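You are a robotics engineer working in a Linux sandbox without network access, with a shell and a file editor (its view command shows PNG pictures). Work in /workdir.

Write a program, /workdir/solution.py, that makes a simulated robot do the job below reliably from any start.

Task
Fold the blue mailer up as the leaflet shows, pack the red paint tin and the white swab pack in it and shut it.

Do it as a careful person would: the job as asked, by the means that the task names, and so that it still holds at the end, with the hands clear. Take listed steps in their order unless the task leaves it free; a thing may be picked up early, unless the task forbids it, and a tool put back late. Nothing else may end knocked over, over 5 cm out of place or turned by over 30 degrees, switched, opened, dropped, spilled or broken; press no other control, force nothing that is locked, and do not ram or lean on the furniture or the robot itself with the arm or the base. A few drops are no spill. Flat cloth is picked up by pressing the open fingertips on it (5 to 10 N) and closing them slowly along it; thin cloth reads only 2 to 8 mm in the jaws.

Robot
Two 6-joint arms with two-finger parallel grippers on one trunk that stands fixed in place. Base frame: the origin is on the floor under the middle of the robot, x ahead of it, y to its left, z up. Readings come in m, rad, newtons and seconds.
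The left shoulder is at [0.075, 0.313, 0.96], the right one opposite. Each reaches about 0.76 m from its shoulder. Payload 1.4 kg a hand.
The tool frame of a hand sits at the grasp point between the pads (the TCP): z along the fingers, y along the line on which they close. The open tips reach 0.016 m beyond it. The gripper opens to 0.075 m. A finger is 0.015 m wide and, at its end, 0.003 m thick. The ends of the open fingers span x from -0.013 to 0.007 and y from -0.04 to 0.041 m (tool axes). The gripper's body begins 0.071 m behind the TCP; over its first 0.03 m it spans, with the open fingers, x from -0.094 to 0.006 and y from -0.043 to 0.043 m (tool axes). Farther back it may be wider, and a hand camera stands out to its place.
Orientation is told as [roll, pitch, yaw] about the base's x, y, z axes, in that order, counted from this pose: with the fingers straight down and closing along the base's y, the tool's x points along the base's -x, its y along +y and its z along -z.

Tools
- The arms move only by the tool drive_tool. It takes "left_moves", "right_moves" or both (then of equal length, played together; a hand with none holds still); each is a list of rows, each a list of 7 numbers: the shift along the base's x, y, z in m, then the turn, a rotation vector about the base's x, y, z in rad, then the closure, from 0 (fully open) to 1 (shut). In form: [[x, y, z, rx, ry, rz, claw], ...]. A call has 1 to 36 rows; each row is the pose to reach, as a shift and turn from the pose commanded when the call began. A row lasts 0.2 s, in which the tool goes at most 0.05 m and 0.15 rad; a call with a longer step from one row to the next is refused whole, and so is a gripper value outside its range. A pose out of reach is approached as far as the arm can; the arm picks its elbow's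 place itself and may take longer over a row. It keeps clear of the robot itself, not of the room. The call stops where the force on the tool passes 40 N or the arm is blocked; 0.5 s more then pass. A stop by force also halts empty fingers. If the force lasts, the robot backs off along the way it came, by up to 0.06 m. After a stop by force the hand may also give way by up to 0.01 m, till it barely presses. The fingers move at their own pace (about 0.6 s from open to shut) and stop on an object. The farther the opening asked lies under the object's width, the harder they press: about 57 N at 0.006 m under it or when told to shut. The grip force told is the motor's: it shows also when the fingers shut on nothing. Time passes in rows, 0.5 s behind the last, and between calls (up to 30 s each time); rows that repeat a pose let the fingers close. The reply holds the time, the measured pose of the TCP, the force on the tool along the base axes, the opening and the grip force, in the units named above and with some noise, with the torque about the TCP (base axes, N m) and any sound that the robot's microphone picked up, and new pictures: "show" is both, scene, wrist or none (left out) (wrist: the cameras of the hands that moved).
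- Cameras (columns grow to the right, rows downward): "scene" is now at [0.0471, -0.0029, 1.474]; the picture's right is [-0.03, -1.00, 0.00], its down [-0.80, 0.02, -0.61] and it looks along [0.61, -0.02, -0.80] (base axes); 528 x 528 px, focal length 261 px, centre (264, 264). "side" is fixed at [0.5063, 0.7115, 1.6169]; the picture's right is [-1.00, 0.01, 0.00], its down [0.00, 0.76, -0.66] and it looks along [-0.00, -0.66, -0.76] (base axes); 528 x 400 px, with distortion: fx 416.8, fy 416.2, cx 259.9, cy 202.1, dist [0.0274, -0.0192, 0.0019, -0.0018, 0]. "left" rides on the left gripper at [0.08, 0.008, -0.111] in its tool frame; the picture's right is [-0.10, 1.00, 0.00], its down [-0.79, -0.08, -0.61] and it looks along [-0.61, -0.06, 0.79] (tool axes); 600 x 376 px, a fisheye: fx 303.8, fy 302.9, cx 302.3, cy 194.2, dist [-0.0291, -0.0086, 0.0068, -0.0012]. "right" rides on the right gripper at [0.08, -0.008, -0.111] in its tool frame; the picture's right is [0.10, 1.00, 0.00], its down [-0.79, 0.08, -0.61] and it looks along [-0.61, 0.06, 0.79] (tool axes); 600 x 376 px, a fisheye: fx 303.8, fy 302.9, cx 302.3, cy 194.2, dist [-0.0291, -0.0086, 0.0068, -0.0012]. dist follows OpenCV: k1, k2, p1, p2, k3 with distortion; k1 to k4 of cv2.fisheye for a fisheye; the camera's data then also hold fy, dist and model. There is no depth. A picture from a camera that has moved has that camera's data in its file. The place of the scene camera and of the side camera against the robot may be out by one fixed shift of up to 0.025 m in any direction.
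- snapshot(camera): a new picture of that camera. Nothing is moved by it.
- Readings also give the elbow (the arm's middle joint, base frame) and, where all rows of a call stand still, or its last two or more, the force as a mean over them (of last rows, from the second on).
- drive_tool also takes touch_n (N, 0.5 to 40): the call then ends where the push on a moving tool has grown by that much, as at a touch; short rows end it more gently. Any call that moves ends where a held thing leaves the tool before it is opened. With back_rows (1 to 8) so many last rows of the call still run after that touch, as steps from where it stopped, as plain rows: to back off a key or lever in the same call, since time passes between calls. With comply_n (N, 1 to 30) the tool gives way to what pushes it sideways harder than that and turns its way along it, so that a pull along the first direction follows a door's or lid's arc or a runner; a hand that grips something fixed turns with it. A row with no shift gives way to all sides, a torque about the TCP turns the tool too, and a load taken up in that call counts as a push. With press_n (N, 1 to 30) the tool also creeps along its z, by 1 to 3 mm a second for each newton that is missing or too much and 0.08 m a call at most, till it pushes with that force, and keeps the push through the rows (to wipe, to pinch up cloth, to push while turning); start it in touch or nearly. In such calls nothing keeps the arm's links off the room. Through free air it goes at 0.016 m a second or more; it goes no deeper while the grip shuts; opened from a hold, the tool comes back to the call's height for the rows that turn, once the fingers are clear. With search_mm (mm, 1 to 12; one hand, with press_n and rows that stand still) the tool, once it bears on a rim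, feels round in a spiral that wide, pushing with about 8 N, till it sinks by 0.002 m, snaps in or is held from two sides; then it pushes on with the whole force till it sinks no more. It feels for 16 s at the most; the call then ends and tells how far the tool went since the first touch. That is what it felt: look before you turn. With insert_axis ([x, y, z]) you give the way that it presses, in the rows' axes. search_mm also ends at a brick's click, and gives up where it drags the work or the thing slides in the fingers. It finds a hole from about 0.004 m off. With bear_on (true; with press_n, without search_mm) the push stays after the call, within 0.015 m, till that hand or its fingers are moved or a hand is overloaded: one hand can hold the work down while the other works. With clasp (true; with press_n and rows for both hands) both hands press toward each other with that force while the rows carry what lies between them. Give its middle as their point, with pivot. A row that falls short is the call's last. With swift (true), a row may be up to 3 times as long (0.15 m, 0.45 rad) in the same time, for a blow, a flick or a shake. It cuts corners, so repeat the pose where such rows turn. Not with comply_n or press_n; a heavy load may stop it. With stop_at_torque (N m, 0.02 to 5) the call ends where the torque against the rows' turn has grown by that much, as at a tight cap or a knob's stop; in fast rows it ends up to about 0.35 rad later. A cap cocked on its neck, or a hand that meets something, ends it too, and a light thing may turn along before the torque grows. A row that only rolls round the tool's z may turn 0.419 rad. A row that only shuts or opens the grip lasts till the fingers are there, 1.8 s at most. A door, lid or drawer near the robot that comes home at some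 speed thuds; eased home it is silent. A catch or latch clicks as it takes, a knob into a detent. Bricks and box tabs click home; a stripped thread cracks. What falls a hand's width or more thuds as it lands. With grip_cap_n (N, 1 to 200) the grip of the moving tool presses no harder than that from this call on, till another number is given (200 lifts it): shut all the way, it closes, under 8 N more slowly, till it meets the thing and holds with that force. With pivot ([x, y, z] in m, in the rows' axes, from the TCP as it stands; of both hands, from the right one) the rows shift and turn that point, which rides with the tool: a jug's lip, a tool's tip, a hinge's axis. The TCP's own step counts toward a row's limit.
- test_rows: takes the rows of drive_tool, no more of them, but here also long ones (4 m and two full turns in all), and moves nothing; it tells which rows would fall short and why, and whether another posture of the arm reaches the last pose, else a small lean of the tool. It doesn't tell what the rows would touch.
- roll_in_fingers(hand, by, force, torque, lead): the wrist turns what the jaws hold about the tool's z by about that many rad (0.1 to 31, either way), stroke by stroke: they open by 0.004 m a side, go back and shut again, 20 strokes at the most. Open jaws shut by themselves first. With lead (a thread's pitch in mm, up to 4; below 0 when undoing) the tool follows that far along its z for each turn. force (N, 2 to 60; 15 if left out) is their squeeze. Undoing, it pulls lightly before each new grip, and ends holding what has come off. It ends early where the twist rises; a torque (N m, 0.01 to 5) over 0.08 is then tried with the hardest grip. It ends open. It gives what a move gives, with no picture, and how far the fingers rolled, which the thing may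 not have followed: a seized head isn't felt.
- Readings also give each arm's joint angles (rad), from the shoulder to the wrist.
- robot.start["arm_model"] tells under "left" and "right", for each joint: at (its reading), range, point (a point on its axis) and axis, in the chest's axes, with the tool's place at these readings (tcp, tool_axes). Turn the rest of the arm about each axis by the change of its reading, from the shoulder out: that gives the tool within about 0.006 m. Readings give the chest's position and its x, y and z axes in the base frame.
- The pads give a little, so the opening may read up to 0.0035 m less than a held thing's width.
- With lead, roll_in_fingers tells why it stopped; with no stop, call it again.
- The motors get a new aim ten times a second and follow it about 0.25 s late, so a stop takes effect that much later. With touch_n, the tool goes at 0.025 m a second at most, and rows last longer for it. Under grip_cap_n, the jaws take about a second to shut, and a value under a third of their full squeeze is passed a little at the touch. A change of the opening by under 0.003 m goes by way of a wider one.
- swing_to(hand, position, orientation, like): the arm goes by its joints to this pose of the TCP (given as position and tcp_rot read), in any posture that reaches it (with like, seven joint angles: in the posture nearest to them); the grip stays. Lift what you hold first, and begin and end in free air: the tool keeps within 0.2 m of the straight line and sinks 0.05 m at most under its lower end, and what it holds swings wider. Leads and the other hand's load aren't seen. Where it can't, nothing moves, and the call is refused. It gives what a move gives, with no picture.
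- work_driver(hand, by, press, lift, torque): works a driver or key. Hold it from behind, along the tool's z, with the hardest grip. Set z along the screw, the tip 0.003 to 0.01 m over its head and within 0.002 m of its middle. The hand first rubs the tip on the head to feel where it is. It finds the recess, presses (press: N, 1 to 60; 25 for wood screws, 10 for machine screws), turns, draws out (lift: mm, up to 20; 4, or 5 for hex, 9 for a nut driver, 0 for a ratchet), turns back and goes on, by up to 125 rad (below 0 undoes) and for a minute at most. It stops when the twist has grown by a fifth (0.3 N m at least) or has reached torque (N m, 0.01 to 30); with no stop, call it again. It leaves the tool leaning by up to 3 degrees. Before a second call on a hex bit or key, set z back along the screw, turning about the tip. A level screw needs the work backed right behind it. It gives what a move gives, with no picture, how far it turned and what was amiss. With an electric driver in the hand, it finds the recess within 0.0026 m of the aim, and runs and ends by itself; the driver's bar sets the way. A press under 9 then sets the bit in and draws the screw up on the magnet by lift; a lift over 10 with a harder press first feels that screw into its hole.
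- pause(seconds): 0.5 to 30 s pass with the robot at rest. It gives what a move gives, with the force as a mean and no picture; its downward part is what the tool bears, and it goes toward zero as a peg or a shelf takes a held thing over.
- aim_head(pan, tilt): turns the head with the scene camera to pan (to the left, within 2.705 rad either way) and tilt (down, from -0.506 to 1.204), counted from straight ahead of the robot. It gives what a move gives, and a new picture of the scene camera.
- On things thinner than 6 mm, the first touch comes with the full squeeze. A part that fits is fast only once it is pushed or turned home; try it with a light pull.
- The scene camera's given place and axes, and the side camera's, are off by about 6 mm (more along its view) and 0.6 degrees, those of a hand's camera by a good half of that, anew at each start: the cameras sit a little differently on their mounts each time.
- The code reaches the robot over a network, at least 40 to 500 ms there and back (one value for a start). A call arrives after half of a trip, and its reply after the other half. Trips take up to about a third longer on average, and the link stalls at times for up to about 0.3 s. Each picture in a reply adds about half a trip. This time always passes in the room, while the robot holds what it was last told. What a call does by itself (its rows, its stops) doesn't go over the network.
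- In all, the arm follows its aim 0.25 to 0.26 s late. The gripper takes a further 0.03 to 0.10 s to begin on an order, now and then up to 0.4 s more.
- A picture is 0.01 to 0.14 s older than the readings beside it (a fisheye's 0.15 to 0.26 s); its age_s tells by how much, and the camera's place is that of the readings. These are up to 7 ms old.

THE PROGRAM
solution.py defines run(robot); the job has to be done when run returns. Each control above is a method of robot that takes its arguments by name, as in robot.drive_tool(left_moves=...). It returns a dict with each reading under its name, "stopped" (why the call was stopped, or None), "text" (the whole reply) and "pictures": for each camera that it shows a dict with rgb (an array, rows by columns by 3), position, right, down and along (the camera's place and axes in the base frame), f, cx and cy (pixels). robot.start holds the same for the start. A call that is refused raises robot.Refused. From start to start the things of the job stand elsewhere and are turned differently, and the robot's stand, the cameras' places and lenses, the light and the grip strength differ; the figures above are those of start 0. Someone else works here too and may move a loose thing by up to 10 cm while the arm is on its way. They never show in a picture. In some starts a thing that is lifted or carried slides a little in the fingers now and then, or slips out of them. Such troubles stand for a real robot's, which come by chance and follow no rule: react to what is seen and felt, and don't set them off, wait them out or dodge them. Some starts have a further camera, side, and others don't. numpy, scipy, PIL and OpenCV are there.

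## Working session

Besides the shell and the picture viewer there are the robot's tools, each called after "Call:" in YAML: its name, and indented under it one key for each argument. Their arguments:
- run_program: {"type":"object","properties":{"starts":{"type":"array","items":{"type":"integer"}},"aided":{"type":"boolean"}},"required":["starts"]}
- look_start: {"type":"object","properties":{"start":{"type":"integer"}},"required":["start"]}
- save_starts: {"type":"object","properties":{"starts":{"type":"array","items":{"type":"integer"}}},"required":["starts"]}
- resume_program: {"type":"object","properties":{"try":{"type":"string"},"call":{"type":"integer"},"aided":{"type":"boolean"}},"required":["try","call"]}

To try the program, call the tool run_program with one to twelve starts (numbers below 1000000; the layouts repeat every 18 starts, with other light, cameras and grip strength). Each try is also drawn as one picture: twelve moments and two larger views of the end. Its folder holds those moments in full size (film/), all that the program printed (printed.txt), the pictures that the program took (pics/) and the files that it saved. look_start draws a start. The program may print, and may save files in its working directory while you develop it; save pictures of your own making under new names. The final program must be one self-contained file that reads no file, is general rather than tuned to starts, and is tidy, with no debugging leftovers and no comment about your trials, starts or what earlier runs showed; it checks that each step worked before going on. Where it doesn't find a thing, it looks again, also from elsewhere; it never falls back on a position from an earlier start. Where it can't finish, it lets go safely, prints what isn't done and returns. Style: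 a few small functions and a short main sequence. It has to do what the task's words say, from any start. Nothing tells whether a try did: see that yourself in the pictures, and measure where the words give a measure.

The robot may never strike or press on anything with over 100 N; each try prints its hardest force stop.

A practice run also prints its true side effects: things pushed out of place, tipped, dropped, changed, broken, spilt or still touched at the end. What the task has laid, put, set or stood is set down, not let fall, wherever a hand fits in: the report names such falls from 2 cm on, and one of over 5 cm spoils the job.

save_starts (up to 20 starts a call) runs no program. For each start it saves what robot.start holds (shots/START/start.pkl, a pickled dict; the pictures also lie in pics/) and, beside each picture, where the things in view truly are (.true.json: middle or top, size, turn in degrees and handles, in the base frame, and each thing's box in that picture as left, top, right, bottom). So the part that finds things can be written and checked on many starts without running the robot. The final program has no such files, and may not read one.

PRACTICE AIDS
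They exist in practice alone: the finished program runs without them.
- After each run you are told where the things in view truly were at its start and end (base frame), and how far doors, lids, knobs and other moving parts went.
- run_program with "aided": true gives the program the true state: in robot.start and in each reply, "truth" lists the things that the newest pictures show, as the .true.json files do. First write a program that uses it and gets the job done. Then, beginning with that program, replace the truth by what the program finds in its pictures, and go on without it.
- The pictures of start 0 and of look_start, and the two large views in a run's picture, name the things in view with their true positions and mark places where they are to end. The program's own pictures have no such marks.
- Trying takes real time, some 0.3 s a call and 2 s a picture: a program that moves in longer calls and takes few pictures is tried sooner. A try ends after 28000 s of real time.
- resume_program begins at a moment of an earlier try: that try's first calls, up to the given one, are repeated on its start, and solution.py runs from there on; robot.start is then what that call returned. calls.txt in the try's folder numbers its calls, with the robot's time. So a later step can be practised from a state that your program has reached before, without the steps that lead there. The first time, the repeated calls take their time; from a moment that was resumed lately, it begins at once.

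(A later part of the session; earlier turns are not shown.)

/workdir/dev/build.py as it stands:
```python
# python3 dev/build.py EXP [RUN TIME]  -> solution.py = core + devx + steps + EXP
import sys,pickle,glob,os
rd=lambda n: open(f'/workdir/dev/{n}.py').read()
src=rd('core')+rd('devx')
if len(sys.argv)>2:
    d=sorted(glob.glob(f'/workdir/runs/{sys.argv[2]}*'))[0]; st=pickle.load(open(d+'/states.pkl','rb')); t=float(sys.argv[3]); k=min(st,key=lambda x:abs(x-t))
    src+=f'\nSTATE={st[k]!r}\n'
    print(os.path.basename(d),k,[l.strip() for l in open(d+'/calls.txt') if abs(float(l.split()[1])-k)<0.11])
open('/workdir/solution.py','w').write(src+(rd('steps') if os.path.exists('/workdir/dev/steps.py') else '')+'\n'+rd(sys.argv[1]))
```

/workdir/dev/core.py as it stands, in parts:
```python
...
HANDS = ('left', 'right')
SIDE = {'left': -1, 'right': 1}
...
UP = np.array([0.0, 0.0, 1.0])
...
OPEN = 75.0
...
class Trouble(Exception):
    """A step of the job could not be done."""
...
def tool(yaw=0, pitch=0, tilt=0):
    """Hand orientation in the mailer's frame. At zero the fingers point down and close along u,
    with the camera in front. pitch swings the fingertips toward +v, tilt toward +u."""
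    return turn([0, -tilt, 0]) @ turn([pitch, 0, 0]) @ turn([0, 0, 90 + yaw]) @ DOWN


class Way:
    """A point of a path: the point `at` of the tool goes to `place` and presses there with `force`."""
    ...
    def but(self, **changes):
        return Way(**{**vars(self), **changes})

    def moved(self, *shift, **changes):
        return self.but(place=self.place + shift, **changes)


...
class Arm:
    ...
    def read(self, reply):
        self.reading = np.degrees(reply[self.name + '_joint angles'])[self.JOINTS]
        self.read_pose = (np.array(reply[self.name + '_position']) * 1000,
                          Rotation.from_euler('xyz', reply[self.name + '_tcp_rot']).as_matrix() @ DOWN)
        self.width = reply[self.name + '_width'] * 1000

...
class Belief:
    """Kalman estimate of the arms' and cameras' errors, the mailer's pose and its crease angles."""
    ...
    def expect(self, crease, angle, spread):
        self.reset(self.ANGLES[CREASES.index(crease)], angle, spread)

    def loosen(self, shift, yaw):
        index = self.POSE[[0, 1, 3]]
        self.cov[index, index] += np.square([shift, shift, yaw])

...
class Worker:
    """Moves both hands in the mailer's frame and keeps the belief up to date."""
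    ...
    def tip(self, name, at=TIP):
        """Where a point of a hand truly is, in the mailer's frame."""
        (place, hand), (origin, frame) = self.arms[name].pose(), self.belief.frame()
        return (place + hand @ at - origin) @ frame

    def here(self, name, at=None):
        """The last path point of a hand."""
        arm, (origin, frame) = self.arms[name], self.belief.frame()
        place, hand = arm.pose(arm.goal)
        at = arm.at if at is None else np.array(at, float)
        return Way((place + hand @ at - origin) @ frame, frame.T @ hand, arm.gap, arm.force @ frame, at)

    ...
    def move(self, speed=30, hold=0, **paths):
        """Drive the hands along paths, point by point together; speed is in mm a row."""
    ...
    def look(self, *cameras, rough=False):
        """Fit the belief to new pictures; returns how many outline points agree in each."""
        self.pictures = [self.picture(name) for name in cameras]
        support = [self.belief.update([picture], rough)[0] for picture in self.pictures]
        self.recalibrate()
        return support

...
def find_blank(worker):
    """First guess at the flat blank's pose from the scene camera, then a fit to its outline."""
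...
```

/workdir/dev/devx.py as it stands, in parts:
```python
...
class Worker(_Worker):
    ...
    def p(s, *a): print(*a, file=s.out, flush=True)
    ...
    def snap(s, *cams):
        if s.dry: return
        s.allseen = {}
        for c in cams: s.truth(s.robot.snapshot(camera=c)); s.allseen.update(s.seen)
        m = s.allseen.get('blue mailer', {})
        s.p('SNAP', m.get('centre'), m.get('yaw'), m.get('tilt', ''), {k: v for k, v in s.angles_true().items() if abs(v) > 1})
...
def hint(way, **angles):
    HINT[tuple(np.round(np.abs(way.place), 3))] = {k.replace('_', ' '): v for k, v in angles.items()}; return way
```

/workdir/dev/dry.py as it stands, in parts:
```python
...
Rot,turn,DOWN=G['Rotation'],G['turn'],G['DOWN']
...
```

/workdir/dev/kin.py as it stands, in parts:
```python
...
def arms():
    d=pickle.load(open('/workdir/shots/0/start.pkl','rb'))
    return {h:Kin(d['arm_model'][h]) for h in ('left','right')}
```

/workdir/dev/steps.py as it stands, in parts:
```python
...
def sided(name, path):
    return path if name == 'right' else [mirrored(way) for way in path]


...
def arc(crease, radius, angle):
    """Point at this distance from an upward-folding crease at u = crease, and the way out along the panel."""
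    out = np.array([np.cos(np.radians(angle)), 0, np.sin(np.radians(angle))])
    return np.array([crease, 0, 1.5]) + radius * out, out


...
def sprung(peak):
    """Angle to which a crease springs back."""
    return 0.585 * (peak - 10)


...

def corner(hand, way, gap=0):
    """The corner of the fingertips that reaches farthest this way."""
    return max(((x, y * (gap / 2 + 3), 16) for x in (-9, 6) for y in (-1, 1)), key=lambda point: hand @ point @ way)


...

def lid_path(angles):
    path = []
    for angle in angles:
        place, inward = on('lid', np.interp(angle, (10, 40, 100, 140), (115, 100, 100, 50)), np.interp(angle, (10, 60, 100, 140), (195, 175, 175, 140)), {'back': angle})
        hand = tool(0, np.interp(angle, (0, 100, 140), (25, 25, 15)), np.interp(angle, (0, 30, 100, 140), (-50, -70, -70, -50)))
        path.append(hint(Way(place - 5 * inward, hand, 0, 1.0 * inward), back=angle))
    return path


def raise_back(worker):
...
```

View /workdir/start0/pics/000_scene.png

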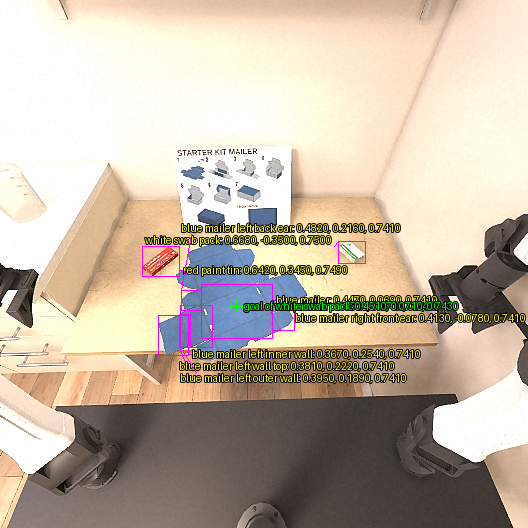

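View /workdir/start0/pics/000_side.png

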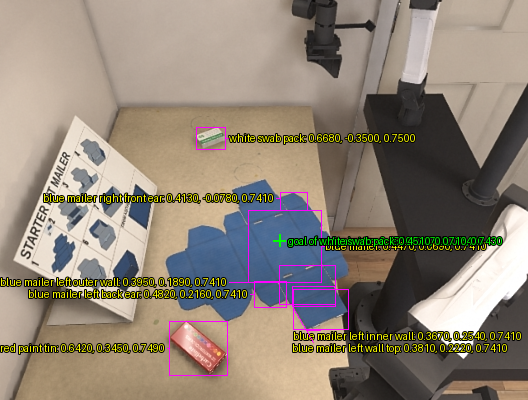

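```bash
cd /workdir; cat dev/dry.py dev/mon.py; ls pics; cat shots/0/pics/000_scene.true.json | head -c 5000
```

```text
# kinematic dry run: python3 dev/dry.py START [x=350] [v] [c]   (x= forces canonical pose; c = clearances)
import sys,pickle,json,os,re,numpy as np,cv2
os.makedirs('/tmp/dry',exist_ok=True); os.chdir('/tmp/dry')
src=re.sub(r'\nSTATE=.*\n','\n',open('/workdir/solution.py').read())
G={'DRY':True}; G.update({a.split('=')[0]:float(a.split('=')[1]) for a in sys.argv[2:] if a[0].isupper()}); exec(src,G)
Rot,turn,DOWN=G['Rotation'],G['turn'],G['DOWN']
opt=dict((a.split('=')+[1])[:2] for a in sys.argv[2:])
def cloud(gap):
    Z=np.arange(16,-72,-4.); zs=[-80,-55,-37,-12,16]; P={}
    pts=[(x,s*(gap/2+y),z) for z in Z for x in np.linspace(6,np.interp(z,zs,[-94,-94,-55,-30,-9]),3+int((16-z)/6)) for y in (0,np.interp(z,zs,[27,27,17,8,3])) for s in (-1,1)]
    pts=np.array(pts); P['tip']=pts[pts[:,2]>-5]; P['finger']=pts[pts[:,2]<=-5]
    box=lambda x,y,z,d=8: np.array([(a,b,c) for a in np.linspace(*x,2+int((x[1]-x[0])/d)) for b in np.linspace(*y,2+int((y[1]-y[0])/d)) for c in np.linspace(*z,2+int((z[1]-z[0])/d)) if a in x or b in y or c in z])
    P['body']=np.r_[box((-94,6),(-50,50),(-101,-71)),box((-80,-8),(-36,36),(-230,-101),12)]
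    P['cam']=np.r_[box((62,100),(-26,26),(-140,-102)),box((-8,62),(-15,15),(-128,-108))]
    return P
def panel_dist(pts,angles):
    out={'table':pts[:,2].min()}
    for name,(rot,shift) in G['panel_frames'](angles).items():
        q=(pts-shift)@rot; poly=np.array(G['PANELS'][name][3],np.float32); near=q[np.abs(q[:,2])<12]
        near=near[((near[:,:2]>poly.min(0)-12)&(near[:,:2]<poly.max(0)+12)).all(1)]
        if len(near):
            d=np.array([-cv2.pointPolygonTest(poly,(float(a),float(b)),True) for a,b,_ in near]); v=np.hypot(np.maximum(d,0),near[:,2])-1.5
            ins=near[d<0,2]
            out[name]=-min(ins.max(),-ins.min())-1.5 if len(ins) and ins.max()>0>ins.min() else v.min()
    return out
class R:
    class Refused(Exception): pass
    def __init__(s,n):
        s.start=pickle.load(open(f'/workdir/shots/{n}/start.pkl','rb'))
        s.T=json.load(open(f'/workdir/shots/{n}/pics/000_scene.true.json')); s.start['truth']=s.T; s.t=0
    def rep(s):
        r=dict(time=s.t,text='',stopped=None,truth=s.T)
        for h,a in s.w.arms.items():
            p,Q=a.forward(a.goal)[:2]
            r.update({h+'_position':p/1000,h+'_tcp_rot':Rot.from_matrix(Q@DOWN).as_euler('xyz'),h+'_width':max(a.gap,3)/1000,h+'_contact_force':[0,0,0],h+'_joint angles':np.radians(np.insert(a.goal,2,0))})
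        return r
    def drive_tool(s,**k):
        s.t+=0.2*len(k.get('left_moves',k.get('right_moves')))+0.8
        return s.rep()
    def pause(s,seconds): s.t+=seconds; return s.rep()
W=G['Worker']; init=W.__init__
def i2(s,robot):
    init(s,robot); robot.w=s; m=s.tr['blue mailer']
    s.belief.mean[G['Belief'].POSE]=(float(opt['x']),float(opt.get('y',0)),740,float(opt.get('yaw',-90))) if 'x' in opt else (m['centre'][0]*1000,m['centre'][1]*1000,740,m['yaw'])
W.__init__=i2
leg=W.leg
def leg2(s,ends,speed):
    from scipy.spatial import cKDTree
    a0={**s.belief.angles(),**getattr(s,'held',{})}; a1=s.belief.angles(); s.held={}
    for e in ends.values(): s.held.update(G['HINT'].get(tuple(np.round(np.abs(e.place),3)),{}))
    a1.update(s.held); st={h:s.here(h,ends[h].at if h in ends else None) for h in G['HANDS']}
    rows=leg(s,ends,speed); s.nleg=getattr(s,'nleg',0)+1; worst={}
    for h in ends:
        a=s.arms[h]; m=np.minimum(a.goal-a.range[:,0],a.range[:,1]-a.goal); m[2]=a.goal[2]-45
        if m.min()<9: worst[h[0]+' joint%d'%m.argmin()]=m.min()
    if 'c' in opt:
        o,fr=s.belief.frame()
        for f in np.linspace(0,1,min(len(rows),6)+1)[1:]:
            ang={k:a0[k]+f*(a1[k]-a0[k]) for k in a0}; allp={}
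            for h in G['HANDS']:
                a=st[h]; e=ends.get(h,a); Rm=turn(f*G['turn_of'](e.hand@a.hand.T))@a.hand; p=a.place+f*(e.place-a.place)-Rm@a.at
                g=a.gap if e.gap is None else a.gap+f*(e.gap-a.gap); parts={k:v@Rm.T+p for k,v in cloud(g).items()}; allp[h]=np.concatenate(list(parts.values()))
                for k,v in parts.items():
                    for n,d in panel_dist(v,ang).items():
                        if d<(5 if k!='tip' else -2.5): key=f'{h[0]} {k}/{n}'; worst[key]=min(worst.get(key,99),d)
                wp=allp[h]@fr.T+o; pl=wp[wp[:,2]<925]
                if len(pl) and pl[:,0].min()<175: worst[h[0]+' plate']=pl[:,0].min()-160
            d=cKDTree(allp['left']).query(allp['right'])[0].min()
            if d<30: worst['hands']=min(worst.get('hands',99),d)
    if worst: s.p('CLASH leg',s.nleg,{h[0]:np.round(e.place).tolist() for h,e in ends.items()},{k:round(v) for k,v in s.held.items()},' '.join(f'[{k} {v:.0f}]' for k,v in worst.items()))
    return rows
W.leg=leg2
r=R(int(sys.argv[1])); G['run'](r); print('time',round(r.t))
for l in open('out.txt'):
    if 'MISS' in l or 'CLASH' in l or 'v' in opt: print(l.strip().replace('CLASH ','').replace('.0',''))
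#!/usr/bin/env python3
# usage: mon.py RUN cols scale names...   (names: prefix of pics, or 'all', or cam name, or a:b index slice with cam)
import sys,glob,os
from PIL import Image, ImageDraw
run=sys.argv[1]
run=sorted(glob.glob('/workdir/runs/*'))[-1] if run=='last' else glob.glob(f'/workdir/runs/{run}*')[0]
cols=int(sys.argv[2]); sc=float(sys.argv[3]); fs=[]
allf=[f for f in sorted(glob.glob(run+'/pics/*.png')) if not os.path.basename(f).startswith('000')]
for a in sys.argv[4:]:
    if a=='list': print(' '.join(os.path.basename(f)[:-4] for f in allf)); sys.exit()
    if '@' in a:
        cam,sl=a.split('@'); L=[f for f in allf if cam in os.path.basename(f)]; fs+=eval(f'L[{sl}]') if ':' in sl else [L[int(i)] for i in sl.split(',')]
    else: fs+=[f for f in allf if a=='all' or a in os.path.basename(f)]
ims=[]
for f in fs:
    im=Image.open(f).convert('RGB'); n=os.path.basename(f)[:-4]
    if 'left' in n or 'right' in n: im=im.rotate(180).crop((60,0,540,376))
    elif 'scene' in n: im=im.crop((124,130,404,350)).resize((480,376),Image.LANCZOS)
    else: im=im.crop((120,90,440,340)).resize((480,376),Image.LANCZOS)
    im=im.resize((int(480*sc),int(376*sc)),Image.LANCZOS); ImageDraw.Draw(im).text((3,3),n,fill=(255,0,0)); ims.append(im)
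w,h=ims[0].size; W=Image.new('RGB',(w*min(cols,len(ims)),h*((len(ims)+cols-1)//cols)))
for i,im in enumerate(ims): W.paste(im,(w*(i%cols),h*(i//cols)))
W.save('/workdir/pics/a.png')
a.png
b.png
m0.png
m1.png
m2.png
mosaic.png
{"time_s": 0.0, "things": [{"name": "blue mailer", "centre": [0.447, 0.069, 0.741], "size": [0.196, 0.118, 0.003], "yaw": -67.0, "tilt": 0, "foot_top_z": [0.74, 0.743], "box": [201, 284, 272, 338]}, {"name": "red paint tin", "centre": [0.642, 0.345, 0.749], "size": [0.12, 0.052, 0.019], "yaw": -39.0, "tilt": 0, "foot_top_z": [0.74, 0.759], "box": [142, 246, 179, 276]}, {"name": "blue mailer inside", "top": [0.451, 0.071, 0.743], "size": [0.152, 0.091], "yaw": -67.0}, {"name": "white swab pack", "centre": [0.668, -0.35, 0.75], "size": [0.082, 0.05, 0.02], "yaw": 31.0, "tilt": 0, "foot_top_z": [0.74, 0.76], "box": [338, 241, 365, 263]}, {"name": "blue mailer left inner wall", "centre": [0.367, 0.254, 0.741], "handles": [[0.357, 0.277, 0.741]], "moves": "turns", "axis": [0.92, 0.4, 0.0], "pivot": [0.379, 0.225, 0.741], "now": 0.0, "shut_open": [90.0, 0.0], "box": [158, 315, 188, 355]}, {"name": "blue mailer left wall top", "centre": [0.381, 0.222, 0.741], "moves": "turns", "axis": [0.92, 0.4, 0.0], "pivot": [0.382, 0.219, 0.741], "now": 0.0, "shut_open": [90.0, 0.0], "box": [179, 314, 190, 347]}, {"name": "blue mailer left outer wall", "centre": [0.395, 0.189, 0.741], "moves": "turns", "axis": [0.92, 0.4, 0.0], "pivot": [0.408, 0.159, 0.741], "now": -0.0, "shut_open": [90.0, 0.0], "box": [180, 305, 212, 347]}, {"name": "blue mailer left back ear", "centre": [0.482, 0.216, 0.741], "handles": [[0.47, 0.233, 0.741]], "moves": "turns", "axis": [0.92, 0.4, 0.0], "pivot": [0.494, 0.193, 0.741], "now": 0.0, "shut_open": [90.0, 0.0], "box": [181, 290, 201, 310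]}, {"name": "blue mailer right front ear", "centre": [0.413, -0.078, 0.741], "handles": [[0.425, -0.096, 0.741]], "moves": "turns", "axis": [-0.92, -0.4, 0.0], "pivot": [0.4, -0.055, 0.741], "now": -0.0, "shut_open": [90.0, 0.0], "box": [272, 307, 294, 330]}]}
```

```bash
cd /workdir
python3 - <<'E'
import re
s=open('dev/steps.py').read()
a=s.index('def corner('); b=s.index('def lid_path')
new='''def reach(worker, name, u, v):
    """Level distance of a point of the mailer's frame from the foot of an arm."""
    origin, frame = worker.belief.frame()
    return np.linalg.norm((origin + frame @ [u, v, 0] - worker.arms[name].points[0])[:2])


def clamp(worker, u, v, force):
    """Set one finger of each open hand on the table beside two opposite edges and clamp the blank between them."""
    land, press = {}, {}
    for name, s in SIDE.items():
        pitch = np.clip((reach(worker, name, s * (u - 37), v) - 400) / 4, -12, 36)
        way = Way((u + 8, v, 0), tool(0, pitch, -6), OPEN, at=(5 if pitch > 0 else -8, -OPEN / 2, 16))
        land[name] = sided(name, [way.moved(0, 0, 35), way.moved(0, 0, 5), way.moved(0, 0, -2), way.but(force=(0, 0, -3))])
        press[name] = sided(name, [way.moved(-6, 0, 0, force=(-force, 0, -3))])
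    worker.move(speed=(30, 15, 4), **land)
    worker.move(speed=3, hold=1, **press)
    span = worker.tip('right', press['right'][0].at)[0] - worker.tip('left', press['left'][0].at)[0]
    worker.p('SPAN', span - 2 * u)
    return {name: path[0] for name, path in press.items()} if span > 2 * u - 6 else None


def let_go(worker, out=15, up=110):
    paths = {}
    for name, s in SIDE.items():
        way = worker.here(name)
        way = way.but(place=worker.tip(name, way.at), force=np.zeros(3))
        paths[name] = [way.moved(s * out, 0, w) for w in (3, up)]
    worker.move(speed=(10, 30), **paths)


def slide(worker, goal):
    """Clamp the flat blank by a pair of ears and slide it to (x, y), square to the robot."""
    belief, index = worker.belief, Belief.POSE[[0, 1, 3]]
    for _ in range(4):
        *now, yaw = belief.mean[index]
        shift = turn(-yaw * UP) @ [*np.subtract(goal, now), 0]
        if np.linalg.norm(shift) < 15 and abs(yaw + 90) < 4:
            return
        far = max(reach(worker, name, s * 111, 80) for name, s in SIDE.items()) > 550
        held = clamp(worker, 148, -75 if far else 80, 7)
        if held:
            paths = {name: [] for name in HANDS}
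            for share in np.linspace(0, 1, 6):
                part = turn(share * (-90 - yaw) * UP)
                for name, way in held.items():
                    paths[name].append(way.but(place=part @ way.place + share * shift, hand=part @ way.hand,
                                               force=part @ (way.force * [1, 1, 0.4])))
            worker.move(speed=10, hold=1, **paths)
            worker.snap('left', 'right')
            belief.mean[index] = *goal, -90
        let_go(worker)
        belief.loosen(8 + 0.1 * np.linalg.norm(shift), 3 + 0.1 * abs(yaw + 90))
        worker.look(*HANDS, 'scene', rough=True)
    raise Trouble('the mailer does not slide into place')


def squeeze_wings(worker, last=45):
    held = clamp(worker, 142, 190, 10)
    paths = {name: [] for name in HANDS}
    for angle in np.arange(0, last + 1, 5):
        edge, out = arc(87, 55, angle)
        inward = np.array([-out[2], 0, out[0]])
        for name, s in SIDE.items():
            paths[name].append(hint(held[name].but(place=(edge + [2, 190, -1.5]) * [s, 1, 1], force=(-(10 - angle / 12) * out + min(1.5, angle / 4) * inward) * [s, 1, 1]), left_wing=angle, right_wing=angle))
    worker.move(speed=5, **paths)
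    worker.snap('left', 'right')
    let_go(worker, 30, 60)
    for name in HANDS:
        worker.belief.expect(name + ' wing', sprung(last), 12)


'''
open('dev/steps.py','w').write(s[:a]+new+s[b:])
E
cat > dev/e7.py <<'E'
def run(robot):
    w=Worker(robot); B=w.belief
    if 'STATE' not in globals(): find_blank(w)
    slide(w,(max(B.mean[Belief.POSE][0]-80,300),0))
    squeeze_wings(w); B.loosen(5,1); w.look('left','right',rough=True)
E
python3 dev/build.py e7 019 17.6; for n in 0 5 9 14 15 10; do echo == $n; python3 dev/dry.py $n c; done
```

```text
019_start10 17.6 ['8 17.6 s drive_tool']
== 0
time 24
leg 3 {'l': [-156, -75, -2], 'r': [156, -75, -2]} {} [l tip/table -3]
leg 8 {'l': [-147, -90, 0], 'r': [149, -138, 0]} {} [l tip/left front ear -3]
leg 9 {'l': [-144, -97, 0], 'r': [147, -169, 0]} {} [l tip/left front ear -4]
leg 10 {'l': [-140, -104, 0], 'r': [144, -199, 0]} {} [l tip/left front ear -4]
leg 11 {'l': [-135, -111, 0], 'r': [141, -228, 0]} {} [l tip/left front ear -4]
leg 16 {'l': [-150, 190, -2], 'r': [150, 190, -2]} {} [l tip/table -3] [r tip/table -3]
== 5
time 25
leg 3 {'l': [-156, -75, -2], 'r': [156, -75, -2]} {} [l tip/table -3] [r tip/table -3]
leg 7 {'l': [-181, -105, 0], 'r': [119, -92, 0]} {} [r tip/right front ear -4]
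leg 8 {'l': [-212, -135, 0], 'r': [87, -109, 0]} {} [r tip/right front ear -4] [r tip/front -4]
leg 9 {'l': [-242, -164, 0], 'r': [56, -127, 0]} {} [r tip/front -4] [l plate 7]
leg 10 {'l': [-272, -194, 0], 'r': [23, -143, 0]} {} [l plate -14]
leg 11 {'l': [-302, -223, 0], 'r': [-9, -160, 0]} {} [l plate -35]
leg 12 {'l': [-165, -75, 3], 'r': [165, -75, 3]} {} [l plate -35]
leg 13 {'l': [-165, -75, 110], 'r': [165, -75, 110]} {} [l plate -28]
leg 16 {'l': [-150, 190, -2], 'r': [150, 190, -2]} {} [l tip/table -3] [r tip/table -3]
== 9
time 21
leg 3 {'l': [-156, 80, -2], 'r': [156, 80, -2]} {} [r tip/table -3]
leg 7 {'l': [-156, 65, 0], 'r': [142, 103, 0]} {} [r tip/right back ear -4]
leg 8 {'l': [-159, 48, 0], 'r': [131, 125, 0]} {} [l tip/left outer -3] [r tip/right back ear -3] [l tip/left top -3]
leg 9 {'l': [-160, 31, 0], 'r': [118, 144, 0]} {} [l tip/left outer -3] [l tip/left top -3] [r tip/right wing -4]
leg 10 {'l': [-158, 14, 0], 'r': [103, 162, 0]} {} [l tip/left outer -3] [l tip/left top -3] [r tip/right wing -4]
leg 11 {'l': [-153, -4, 0], 'r': [87, 177, 0]} {} [l tip/left outer -3] [r tip/right wing -4] [r tip/lid -3]
leg 16 {'l': [-150, 190, -2], 'r': [150, 190, -2]} {} [l tip/table -3] [r tip/table -3]
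== 14
time 24
leg 3 {'l': [-156, -75, -2], 'r': [156, -75, -2]} {} [r tip/table -3]
leg 7 {'l': [-143, -106, 0], 'r': [156, -79, 0]} {} [l tip/left front ear -3]
leg 16 {'l': [-150, 190, -2], 'r': [150, 190, -2]} {} [l tip/table -3] [r tip/table -3]
== 15
time 21
leg 3 {'l': [-156, 80, -2], 'r': [156, 80, -2]} {} [l tip/table -3]
leg 7 {'l': [-146, 107, 0], 'r': [152, 70, 0]} {} [l tip/left back ear -3]
leg 8 {'l': [-139, 133, 0], 'r': [151, 58, 0]} {} [r tip/right outer -3]
leg 9 {'l': [-131, 156, 0], 'r': [148, 46, 0]} {} [r tip/right outer -3]
leg 10 {'l': [-120, 178, 0], 'r': [143, 34, 0]} {} [l tip/left wing -4] [r tip/right outer -3]
leg 11 {'l': [-109, 198, 0], 'r': [134, 21, 0]} {} [l tip/left wing -4] [r tip/right outer -3]
leg 16 {'l': [-150, 190, -2], 'r': [150, 190, -2]} {} [l tip/table -3] [r tip/table -3]
== 10
time 20
leg 8 {'l': [-147, 78, 0], 'r': [151, 48, 0]} {} [r tip/right outer -3] [l tip/left back ear -3]
leg 9 {'l': [-145, 76, 0], 'r': [151, 32, 0]} {} [l tip/left back ear -3] [r tip/right outer -3]
leg 10 {'l': [-143, 74, 0], 'r': [151, 16, 0]} {} [l tip/left back ear -3] [r tip/right outer -3]
leg 11 {'l': [-141, 72, 0], 'r': [150, -0, 0]} {} [l tip/left back ear -3] [r tip/right outer -3]
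leg 16 {'l': [-150, 190, -2], 'r': [150, 190, -2]} {} [l tip/table -3] [r tip/table -3]
```

Call:
resume_program:
  try: "019_start10"
  call: 10
  aided: true

```text
start 10: the program crashed; ended at 42 s after 11 calls; force stops 0; side effects: kit box right dust is still touched; kit box left dust is still touched; picture: runs/027_start10/film.png
truly, at the start (base frame, m): blue mailer middle [0.344, -0.004, 0.741], turned -76.0 degrees; red paint tin middle [0.382, 0.308, 0.749], turned 156.0 degrees; blue mailer inside top [0.348, -0.003, 0.743], turned -76.0 degrees; white swab pack middle [0.27, -0.332, 0.75], turned -10.0 degrees; blue mailer right wall top middle [0.385, -0.166, 0.741], turned to 0.0 degrees (shut 90.0, open 0.0); blue mailer right inner wall middle [0.394, -0.2, 0.741], turned to 0.0 degrees (shut 90.0, open 0.0); blue mailer right outer wall middle [0.376, -0.131, 0.741], turned to -0.0 degrees (shut 90.0, open 0.0); blue mailer right front ear middle [0.287, -0.144, 0.741], turned to -0.0 degrees (shut 90.0, open 0.0); blue mailer right back ear middle [0.461, -0.1, 0.741], turned to 0.0 degrees (shut 90.0, open 0.0); blue mailer left front ear middle [0.227, 0.091, 0.741], turned to -0.0 degrees (shut 90.0, open 0.0); blue mailer left outer wall middle [0.312, 0.123, 0.741], turned to -0.0 degrees (shut 90.0, open 0.0); blue mailer left wall top middle [0.303, 0.157, 0.741], turned to 0.0 degrees (shut 90.0, open 0.0); blue mailer front wall middle [0.256, -0.027, 0.741], turned to 0.0 degrees (shut 90.0, open 0.0); blue mailer left inner wall middle [0.294, 0.192, 0.741], turned to 0.0 degrees (shut 90.0, open 0.0); blue mailer left back ear middle [0.402, 0.135, 0.741], turned to 0.0 degrees (shut 90.0, open 0.0);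 blue mailer back wall middle [0.433, 0.018, 0.741], turned to -0.0 degrees (shut 90.0, open 0.0)
truly, at the end (base frame, m): blue mailer middle [0.287, 0.0, 0.741], turned -90.0 degrees; red paint tin middle [0.382, 0.308, 0.749], turned 156.0 degrees; blue mailer inside top [0.291, 0.0, 0.743], turned -90.0 degrees; white swab pack middle [0.27, -0.332, 0.75], turned -10.0 degrees; blue mailer right lid wing middle [0.469, -0.11, 0.742], turned to 0.0 degrees (shut 90.0, open 0.0); blue mailer left lid wing middle [0.469, 0.112, 0.742], turned to -0.0 degrees (shut 90.0, open 0.0); blue mailer left back ear middle [0.377, 0.122, 0.742], turned to 0.1 degrees (shut 90.0, open 0.0); blue mailer right back ear middle [0.377, -0.121, 0.742], turned to 0.3 degrees (shut 90.0, open 0.0); blue mailer lid middle [0.468, 0.001, 0.742], turned to -0.0 degrees (shut 90.0, open 0.0); blue mailer tuck flap middle [0.555, 0.001, 0.742], turned to 0.0 degrees (shut 90.0, open 0.0); blue mailer back wall middle [0.379, 0.001, 0.742], turned to 0.0 degrees (shut 90.0, open 0.0); blue mailer left outer wall middle [0.287, 0.131, 0.742], turned to 0.0 degrees (shut 90.0, open 0.0); blue mailer right outer wall middle [0.287, -0.131, 0.742], turned to 0.0 degrees (shut 90.0, open 0.0); blue mailer left wall top middle [0.287, 0.167, 0.742], turned to -0.0 degrees (shut 90.0, open 0.0); blue mailer right wall top middle [0.287, -0.166, 0.742], turned to -0.0 degrees (shut 90.0, open 0.0); blue mailer left inner wall middle [0.286, 0.203, 0.742], turned to -0.0 degrees (shut 90.0, open 0.0)
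truly, parts that move: blue mailer right wall top turns from 90 (shut) to 0 (open) degrees: 0 at the start, 0 to 0 on the way, -0 at the end; blue mailer right inner wall turns from 90 (shut) to 0 (open) degrees: 0 at the start, 0 to 0 on the way, -0 at the end; blue mailer right outer wall turns from 90 (shut) to 0 (open) degrees: -0 at the start, -0 to -0 on the way, 0 at the end; blue mailer right front ear turns from 90 (shut) to 0 (open) degrees: -0 at the start, -0 to -0 on the way, -0 at the end; blue mailer right back ear turns from 90 (shut) to 0 (open) degrees: 0 at the start, 0 to 0.3 on the way, 0.3 at the end; blue mailer left front ear turns from 90 (shut) to 0 (open) degrees: -0 at the start, -0 to -0 on the way, 0 at the end; blue mailer left outer wall turns from 90 (shut) to 0 (open) degrees: -0 at the start, -0 to -0 on the way, 0 at the end; blue mailer left wall top turns from 90 (shut) to 0 (open) degrees: 0 at the start, 0 to 0 on the way, -0 at the end
Traceback (most recent call last):
  File "solution.py", line 788, in run
    squeeze_wings(w); B.loosen(5,1); w.look('left','right',rough=True)
    ~~~~~~~~~~~~~^^^
  File "solution.py", line 746, in squeeze_wings
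    paths[name].append(hint(held[name].but(place=(edge + [2, 190, -1.5]) * [s, 1, 1], force=(-(10 - angle / 12) * out + min(1.5, angle / 4) * inward) * [s, 1, 1]), left_wing=angle, right_wing=angle))
                            ~~~~^^^^^^
TypeError: 'NoneType' object is not subscriptable
```

```bash
cd /workdir; cat $(ls -d runs/* | tail -1)/out.txt | cut -c1-260; python3 dev/mon.py last 4 0.7 all
```

```text
t=23.4 l at [-157.3   79.7   -0.2] err [-1.2 -0.3 -0.2] F [-3.2 -2.2 -2.2] w74.9 
t=23.4 r at [155.3  79.3   2.1] err [-0.7 -0.8  2. ] F [ 0.5 -3.7 -4.9] w75.0 
t=25.4 l at [-143.7   75.8   -0. ] err [ 6.4 -4.  -0. ] F [ 8.1  1.5 -1.8] w75.0 
t=25.4 r at [149.2  78.1   1.6] err [-0.7 -2.3  1.5] F [-9.2  2.5 -3.3] w75.0 
SPAN -3.096143965180204
t=28.8 l at [-142.5   59.7   -0.4] err [-0.7 -5.9 -0.4] F [ 5.9 -3.4 -0.4] w75.0 
t=28.8 r at [141.9  -6.5   1.3] err [-6.7  3.   1.1] F [-6.6 -2.7 -0.7] w75.0 
SNAP [0.292, 0.002, 0.742] -89.0 0 {}
t=32.5 l at [-166.4   74.8  108.3] err [-1.9  1.1 -1.3] F [0.4 1.4 2.4] w75.0 
t=32.5 r at [157.9  82.6 110.8] err [ 0.5  0.8 -0.6] F [ 0.3 -0.2  1.4] w75.0 
LOOK ('left', 'right', 'scene') [160, 151, 195] [298.1   2.2 739.5 -88.7] true [0.291, 0.002, 0.742] -89.0 
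t=39.5 l at [-151.4  187.3   -2. ] err [-1.3 -2.6 -2. ] F [-0.7 -0.6 -4.1] w74.9 
t=39.5 r at [150.4 190.    2.6] err [ 0.5 -0.2  2.6] F [ 1.  -1.5 -5.2] w74.9 
t=41.3 l at [-133.8  181.8   -1.2] err [10.3 -7.9 -1.2] F [10.6  2.3 -1.4] w75.0 
t=41.3 r at [144.1 184.5   1.2] err [ 0.3 -5.8  0.9] F [-13.4   5.1  -6.1] w75.0 
SPAN -6.0389591814897585
```

```bash
cd /workdir; sed -i 's/if span > 2 \* u - 6 else/if span > 2 * u - 16 else/' dev/steps.py; cat runs/027_start10/calls.txt | tail -12
cat > dev/e7.py <<'E'
def run(robot):
    w=Worker(robot); B=w.belief
    if 'STATE' not in globals(): find_blank(w)
    squeeze_wings(w); B.loosen(5,1); w.look('left','right',rough=True)
    raise_back(w)
E
python3 dev/build.py e7 027 32.5;python3 dev/dry.py 10 c x=298
```

```text
10 19.0 s snapshot
11 23.4 s drive_tool
12 25.4 s drive_tool
13 28.8 s drive_tool
14 29.3 s snapshot
15 30.0 s snapshot
16 32.5 s drive_tool
17 32.9 s snapshot
18 33.6 s snapshot
19 34.4 s snapshot
20 39.5 s drive_tool
21 41.3 s drive_tool
027_start10 32.5 ['16 32.5 s drive_tool']
time 40
leg 3 {'l': [-150, 190, -2], 'r': [150, 190, -2]} {} [l tip/table -3] [r tip/table -3]
leg 20 {'l': [-20, -20, 5], 'r': [127, 195, 8]} {} [r tip/right wing -6] [r finger/right wing 1]
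leg 21 {'r': [115, 194, 19]} {'back': 10} [r finger/right wing -8]
leg 22 {'r': [110, 185, 41]} {'back': 20} [r finger/right wing -9]
leg 23 {'r': [105, 173, 60]} {'back': 30} [r finger/right wing -9]
leg 24 {'r': [100, 158, 76]} {'back': 40} [r finger/right wing -13] [r tip/right wing -3]
leg 25 {'r': [100, 141, 89]} {'back': 50} [r tip/right wing -3] [r finger/right wing -13]
leg 26 {'r': [100, 123, 99]} {'back': 60} [r tip/right wing -3] [r finger/right wing -13]
leg 27 {'r': [100, 105, 108]} {'back': 70} [r tip/right wing -3] [r finger/right wing -12]
leg 28 {'r': [100, 86, 115]} {'back': 80} [r finger/right wing -9]
leg 29 {'r': [100, 66, 118]} {'back': 90} [r finger/right wing -6]
leg 30 {'r': [100, 45, 117]} {'back': 100} [r finger/right wing -1] [l body/lid 2]
leg 31 {'r': [100, 66, 118]} {'back': 90} [r finger/right wing -4]
leg 32 {'r': [100, 86, 115]} {'back': 80} [r finger/right wing -8]
leg 33 {'r': [100, 105, 108]} {'back': 70} [r finger/right wing -11]
leg 34 {'r': [100, 123, 99]} {'back': 60} [r tip/right wing -3] [r finger/right wing -13]
leg 35 {'r': [100, 141, 89]} {'back': 50} [r tip/right wing -3] [r finger/right wing -13]
leg 36 {'r': [100, 158, 76]} {'back': 40} [r tip/right wing -3] [r finger/right wing -13]
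leg 37 {'l': [-30, -20, 30]} {} [r finger/right wing -6]
leg 38 {'l': [-180, 10, 30]} {} [r finger/right wing 5]
leg 39 {'l': [-180, 10, 6]} {} [r finger/right wing 5]
leg 40 {'l': [-180, 10, 6]} {} [r finger/right wing 5]
leg 41 {'r': [100, 141, 89]} {'back': 50} [r finger/right wing -13] [r tip/right wing -3]
leg 42 {'r': [100, 123, 99]} {'back': 60} [r tip/right wing -3] [r finger/right wing -13]
leg 43 {'r': [100, 105, 108]} {'back': 70} [r tip/right wing -3] [r finger/right wing -12]
leg 44 {'r': [100, 86, 115]} {'back': 80} [r finger/right wing -9]
leg 45 {'r': [100, 66, 118]} {'back': 90} [r finger/right wing -6]
leg 46 {'r': [100, 45, 117]} {'back': 100} [r finger/right wing -1]
leg 47 {'r': [88, 28, 105]} {'back': 110} [r finger/right wing -0]
leg 48 {'r': [75, 15, 90]} {'back': 120} [r tip/right wing -3] [r finger/right wing -2] [r tip/lid -3] [r finger/lid 2]
leg 49 {'r': [62, 6, 74]} {'back': 130} [r tip/lid -3] [r finger/lid -1] [r finger/right wing -2]
leg 50 {'r': [50, 1, 59]} {'back': 140} [r finger/lid 2] [r finger/right wing 3]
leg 51 {'r': [50, -8, 48]} {'back': 150} [r finger/lid 5]
leg 52 {'r': [50, 1, 59]} {'back': 140} [r finger/lid 4]
leg 53 {'r': [62, 6, 74]} {'back': 130} [r finger/lid -1] [r finger/right wing -1]
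leg 54 {'r': [75, 15, 90]} {'back': 120} [r tip/lid -3] [r finger/lid 1] [r finger/right wing -2] [r tip/right wing -3]
leg 55 {'r': [88, 28, 105]} {'back': 110} [r tip/right wing -3] [r finger/right wing -1]
leg 56 {'r': [100, 45, 117]} {'back': 100} [r finger/right wing 1]
leg 57 {'r': [100, 66, 118]} {'back': 90} [r finger/right wing -4]
leg 58 {'r': [100, 86, 115]} {'back': 80} [r finger/right wing -8]
leg 59 {'r': [100, 105, 108]} {'back': 70} [r finger/right wing -11]
```

Call:
resume_program:
  try: "027_start10"
  call: 19
  aided: true

```text
start 10: the program ran to its end; ended at 95 s after 40 calls; force stops 0; side effects: kit box left inner is still touched; picture: runs/028_start10/film.png
truly, at the start (base frame, m): blue mailer middle [0.344, -0.004, 0.741], turned -76.0 degrees; red paint tin middle [0.382, 0.308, 0.749], turned 156.0 degrees; blue mailer inside top [0.348, -0.003, 0.743], turned -76.0 degrees; white swab pack middle [0.27, -0.332, 0.75], turned -10.0 degrees; blue mailer right wall top middle [0.385, -0.166, 0.741], turned to 0.0 degrees (shut 90.0, open 0.0); blue mailer right inner wall middle [0.394, -0.2, 0.741], turned to 0.0 degrees (shut 90.0, open 0.0); blue mailer right outer wall middle [0.376, -0.131, 0.741], turned to -0.0 degrees (shut 90.0, open 0.0); blue mailer right front ear middle [0.287, -0.144, 0.741], turned to -0.0 degrees (shut 90.0, open 0.0); blue mailer right back ear middle [0.461, -0.1, 0.741], turned to 0.0 degrees (shut 90.0, open 0.0); blue mailer left front ear middle [0.227, 0.091, 0.741], turned to -0.0 degrees (shut 90.0, open 0.0); blue mailer left outer wall middle [0.312, 0.123, 0.741], turned to -0.0 degrees (shut 90.0, open 0.0); blue mailer left wall top middle [0.303, 0.157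, 0.741], turned to 0.0 degrees (shut 90.0, open 0.0); blue mailer front wall middle [0.256, -0.027, 0.741], turned to 0.0 degrees (shut 90.0, open 0.0); blue mailer left inner wall middle [0.294, 0.192, 0.741], turned to 0.0 degrees (shut 90.0, open 0.0); blue mailer left back ear middle [0.402, 0.135, 0.741], turned to 0.0 degrees (shut 90.0, open 0.0); blue mailer back wall middle [0.433, 0.018, 0.741], turned to -0.0 degrees (shut 90.0, open 0.0)
truly, at the end (base frame, m): blue mailer middle [0.276, 0.015, 0.742], turned -91.0 degrees; red paint tin middle [0.382, 0.308, 0.749], turned 156.0 degrees; blue mailer inside top [0.28, 0.015, 0.743], turned -91.0 degrees; white swab pack middle [0.27, -0.332, 0.75], turned -10.0 degrees; blue mailer left inner wall middle [0.279, 0.217, 0.741], turned to 0.2 degrees (shut 90.0, open 0.0); blue mailer left wall top middle [0.278, 0.182, 0.741], turned to -0.1 degrees (shut 90.0, open 0.0); blue mailer left outer wall middle [0.278, 0.146, 0.741], turned to -0.0 degrees (shut 90.0, open 0.0); blue mailer right outer wall middle [0.274, -0.116, 0.742], turned to 0.0 degrees (shut 90.0, open 0.0); blue mailer left back ear middle [0.368, 0.135, 0.742], turned to 0.1 degrees (shut 90.0, open 0.0); blue mailer left front ear middle [0.188, 0.137, 0.742], turned to 0.1 degrees (shut 90.0, open 0.0); blue mailer right wall top middle [0.273, -0.152, 0.742], turned to -0.0 degrees (shut 90.0, open 0.0); blue mailer right back ear middle [0.364, -0.108, 0.742], turned to 0.3 degrees (shut 90.0, open 0.0); blue mailer right front ear middle [0.184, -0.105, 0.742], turned to 0.1 degrees (shut 90.0, open 0.0); blue mailer back wall middle [0.368, 0.013, 0.742], turned to -0.0 degrees (shut 90.0, open 0.0); blue mailer front wall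 middle [0.185, 0.016, 0.742], turned to 0.0 degrees (shut 90.0, open 0.0); blue mailer right inner wall middle [0.273, -0.187, 0.742], turned to -0.0 degrees (shut 90.0, open 0.0)
truly, parts that move: blue mailer right wall top turns from 90 (shut) to 0 (open) degrees: 0 at the start, 0 to 0 on the way, -0 at the end; blue mailer right inner wall turns from 90 (shut) to 0 (open) degrees: 0 at the start, 0 to 0 on the way, -0 at the end; blue mailer right outer wall turns from 90 (shut) to 0 (open) degrees: -0 at the start, -0 to -0 on the way, 0 at the end; blue mailer right front ear turns from 90 (shut) to 0 (open) degrees: -0 at the start, -0 to 0.1 on the way, 0.1 at the end; blue mailer right back ear turns from 90 (shut) to 0 (open) degrees: 0 at the start, 0 to 0.3 on the way, 0.3 at the end; blue mailer left front ear turns from 90 (shut) to 0 (open) degrees: -0 at the start, -0 to 0.1 on the way, 0.1 at the end; blue mailer left outer wall turns from 90 (shut) to 0 (open) degrees: -0 at the start, -0 to -0 on the way, -0 at the end; blue mailer left wall top turns from 90 (shut) to 0 (open) degrees: 0 at the start, -0.1 to 0 on the way, -0.1 at the end
```

```bash
cd /workdir; cat $(ls -d runs/* | tail -1)/out.txt | cut -c1-260; python3 dev/mon.py last 4 0.7 left@-12: scene@-4:
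```

```text
t=37.9 l at [-150.4  188.1   -1.6] err [-0.4 -1.8 -1.6] F [-0.4  1.  -3.8] w74.9 
t=37.9 r at [149.8 189.3   2. ] err [-0.1 -0.8  1.9] F [ 1.2 -1.5 -4.5] w74.9 
t=39.7 l at [-134.7  181.1   -1.5] err [ 9.4 -8.6 -1.4] F [10.9  1.4 -2. ] w75.0 
t=39.7 r at [142.1 187.    1.9] err [-1.6 -3.3  1.7] F [-12.6   2.9  -2.8] w75.0 
SPAN -7.136481969657666
t=42.7 l at [-112.6  175.1   26.5] err [ 15.3 -14.8 -12.3] F [1.1 0.8 1.5] w75.0 
t=42.7 r at [110.5 169.4  21.5] err [-17.2 -20.8 -17.5] F [-0.9 -0.3  1.3] w75.0 
SNAP [0.276, 0.014, 0.742] -91.0 0 {'right wing': 2.3, 'left wing': 7.2}
t=46.3 l at [-144.4  174.6   84.9] err [-1.8 -0.4 -1.6] F [-0.4  0.4  2.2] w75.0 
t=46.3 r at [141.1 170.4  80. ] err [ 0.7  0.7 -1.7] F [ 0.2 -0.1  0.9] w75.0 
LOOK ('left', 'right') [95, 92] [284.4  11.9 739.7 -90.2] true [0.276, 0.014, 0.742] -91.0 lw=6/7.2 rw=1/2.3
t=54.2 l at [-21.  -22.3   7. ] err [-1.1 -2.3  2. ] F [  0.7   1.2 -16.2] w0.0 
t=54.2 r at [128.9 197.4   8. ] err [-1.   2.3 -0.1] F [-0.5 -1.1 -0.4] w0.0 
SNAP [0.276, 0.014, 0.741] -91.0 0 {'right wing': 2.3}
t=58.2 r at [103.5 170.6  61.8] err [-1.5 -2.6  1.8] F [ 0.5 -2.2  1. ] w0.0 
SNAP [0.276, 0.014, 0.741] -91.0 0 {'right wing': 2.3}
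t=62.3 r at [ 98.9 100.  107.6] err [-1.1 -4.9 -0.8] F [-0.2 -2.   1.9] w0.0 
SNAP [0.276, 0.014, 0.741] -91.0 0 {'right wing': 2.4}
t=65.8 r at [ 98.9  39.3 114.8] err [-1.1 -6.  -2.1] F [ 0.2 -2.9  3.4] w0.0 
SNAP [0.276, 0.014, 0.741] -91.0 0 {}
t=70.6 r at [ 99.6 159.4  75.5] err [-0.4  1.2 -0.8] F [ 0.1  2.  -1.8] w0.0 
SNAP [0.276, 0.014, 0.741] -91.0 0 {'right wing': 2.4}
t=77.1 l at [-182.8    9.7    4.1] err [-2.8 -0.4 -1.9] F [  0.2  -0.1 -12.6] w0.0 
t=81.2 r at [ 87.   21.6 101.8] err [-0.5 -6.9 -2.8] F [-1.1 -1.7  2.5] w0.0 
SNAP [0.276, 0.015, 0.742] -91.0 0 {}
t=85.4 r at [69.7  6.  81.5] err [0. 0. 0.] F [-0.8  0.8  1.6] w0.0 
   >>  ["right hand out of reach, approached as far as the arm can: row 4 (row 4: the arm would meet the robot's body; short by 0.016 m and 0.07 rad)"]
SNAP [0.276, 0.015, 0.742] -91.0 0 {}
t=88.8 r at [69.7  6.  81.5] err [0. 0. 0.] F [0.8 0.6 1.4] w0.0 
   >>  ["right hand out of reach, approached as far as the arm can: row 1 (row 1: the arm would meet the robot's body; short by 0.014 m and 0.07 rad)"]
SNAP [0.276, 0.015, 0.742] -91.0 0 {}
t=92.7 r at [49.3  7.2 69.6] err [0. 0. 0.] F [-3.3 -1.7 -5.2] w0.0 
   >>  ["right hand out of reach, approached as far as the arm can: row 3 (row 3: the arm would meet the robot's body; short by 0.005 m and 0.017 rad)"]
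SNAP [0.276, 0.015, 0.742] -91.0 0 {}
```

View /workdir/pics/a.png

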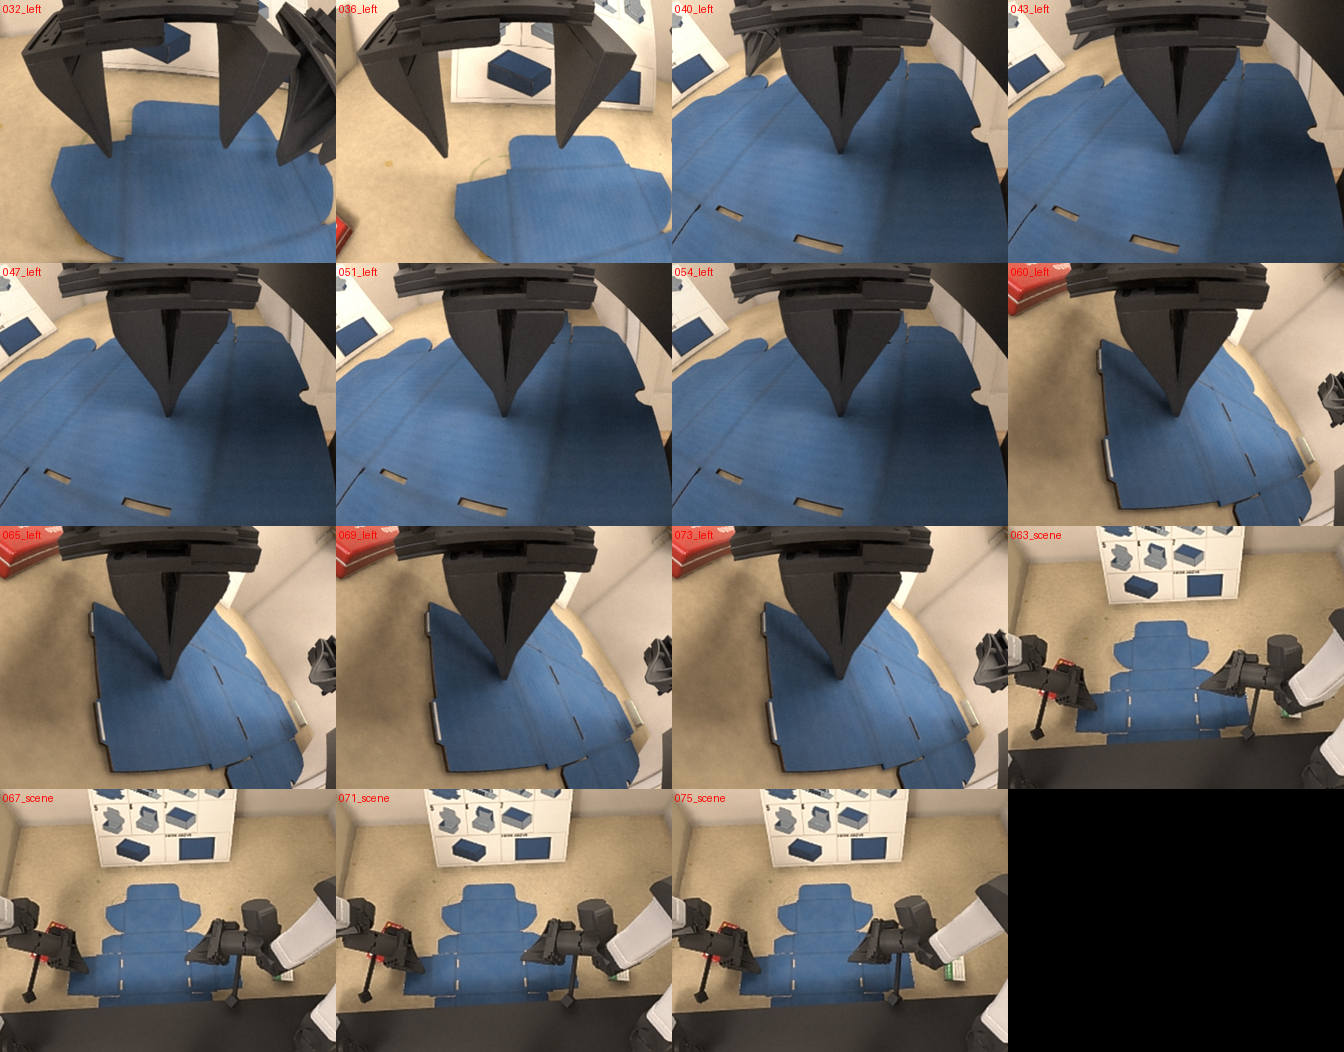

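```bash
cd /workdir; cat > dev/e8.py <<'E'
def run(robot):
    w=Worker(robot); B=w.belief
    held = clamp(w, 142, 195, 8)
    w.snap('scene')
    for h in range(2, 42, 4):
        w.move(speed=3, hold=1, **{n: [way.moved(0, 0, h, force=way.force * [1, 1, 0])] for n, way in held.items()})
        w.snap('scene', 'right')
E
python3 dev/build.py e8 027 32.5
```

```text
027_start10 32.5 ['16 32.5 s drive_tool']
```

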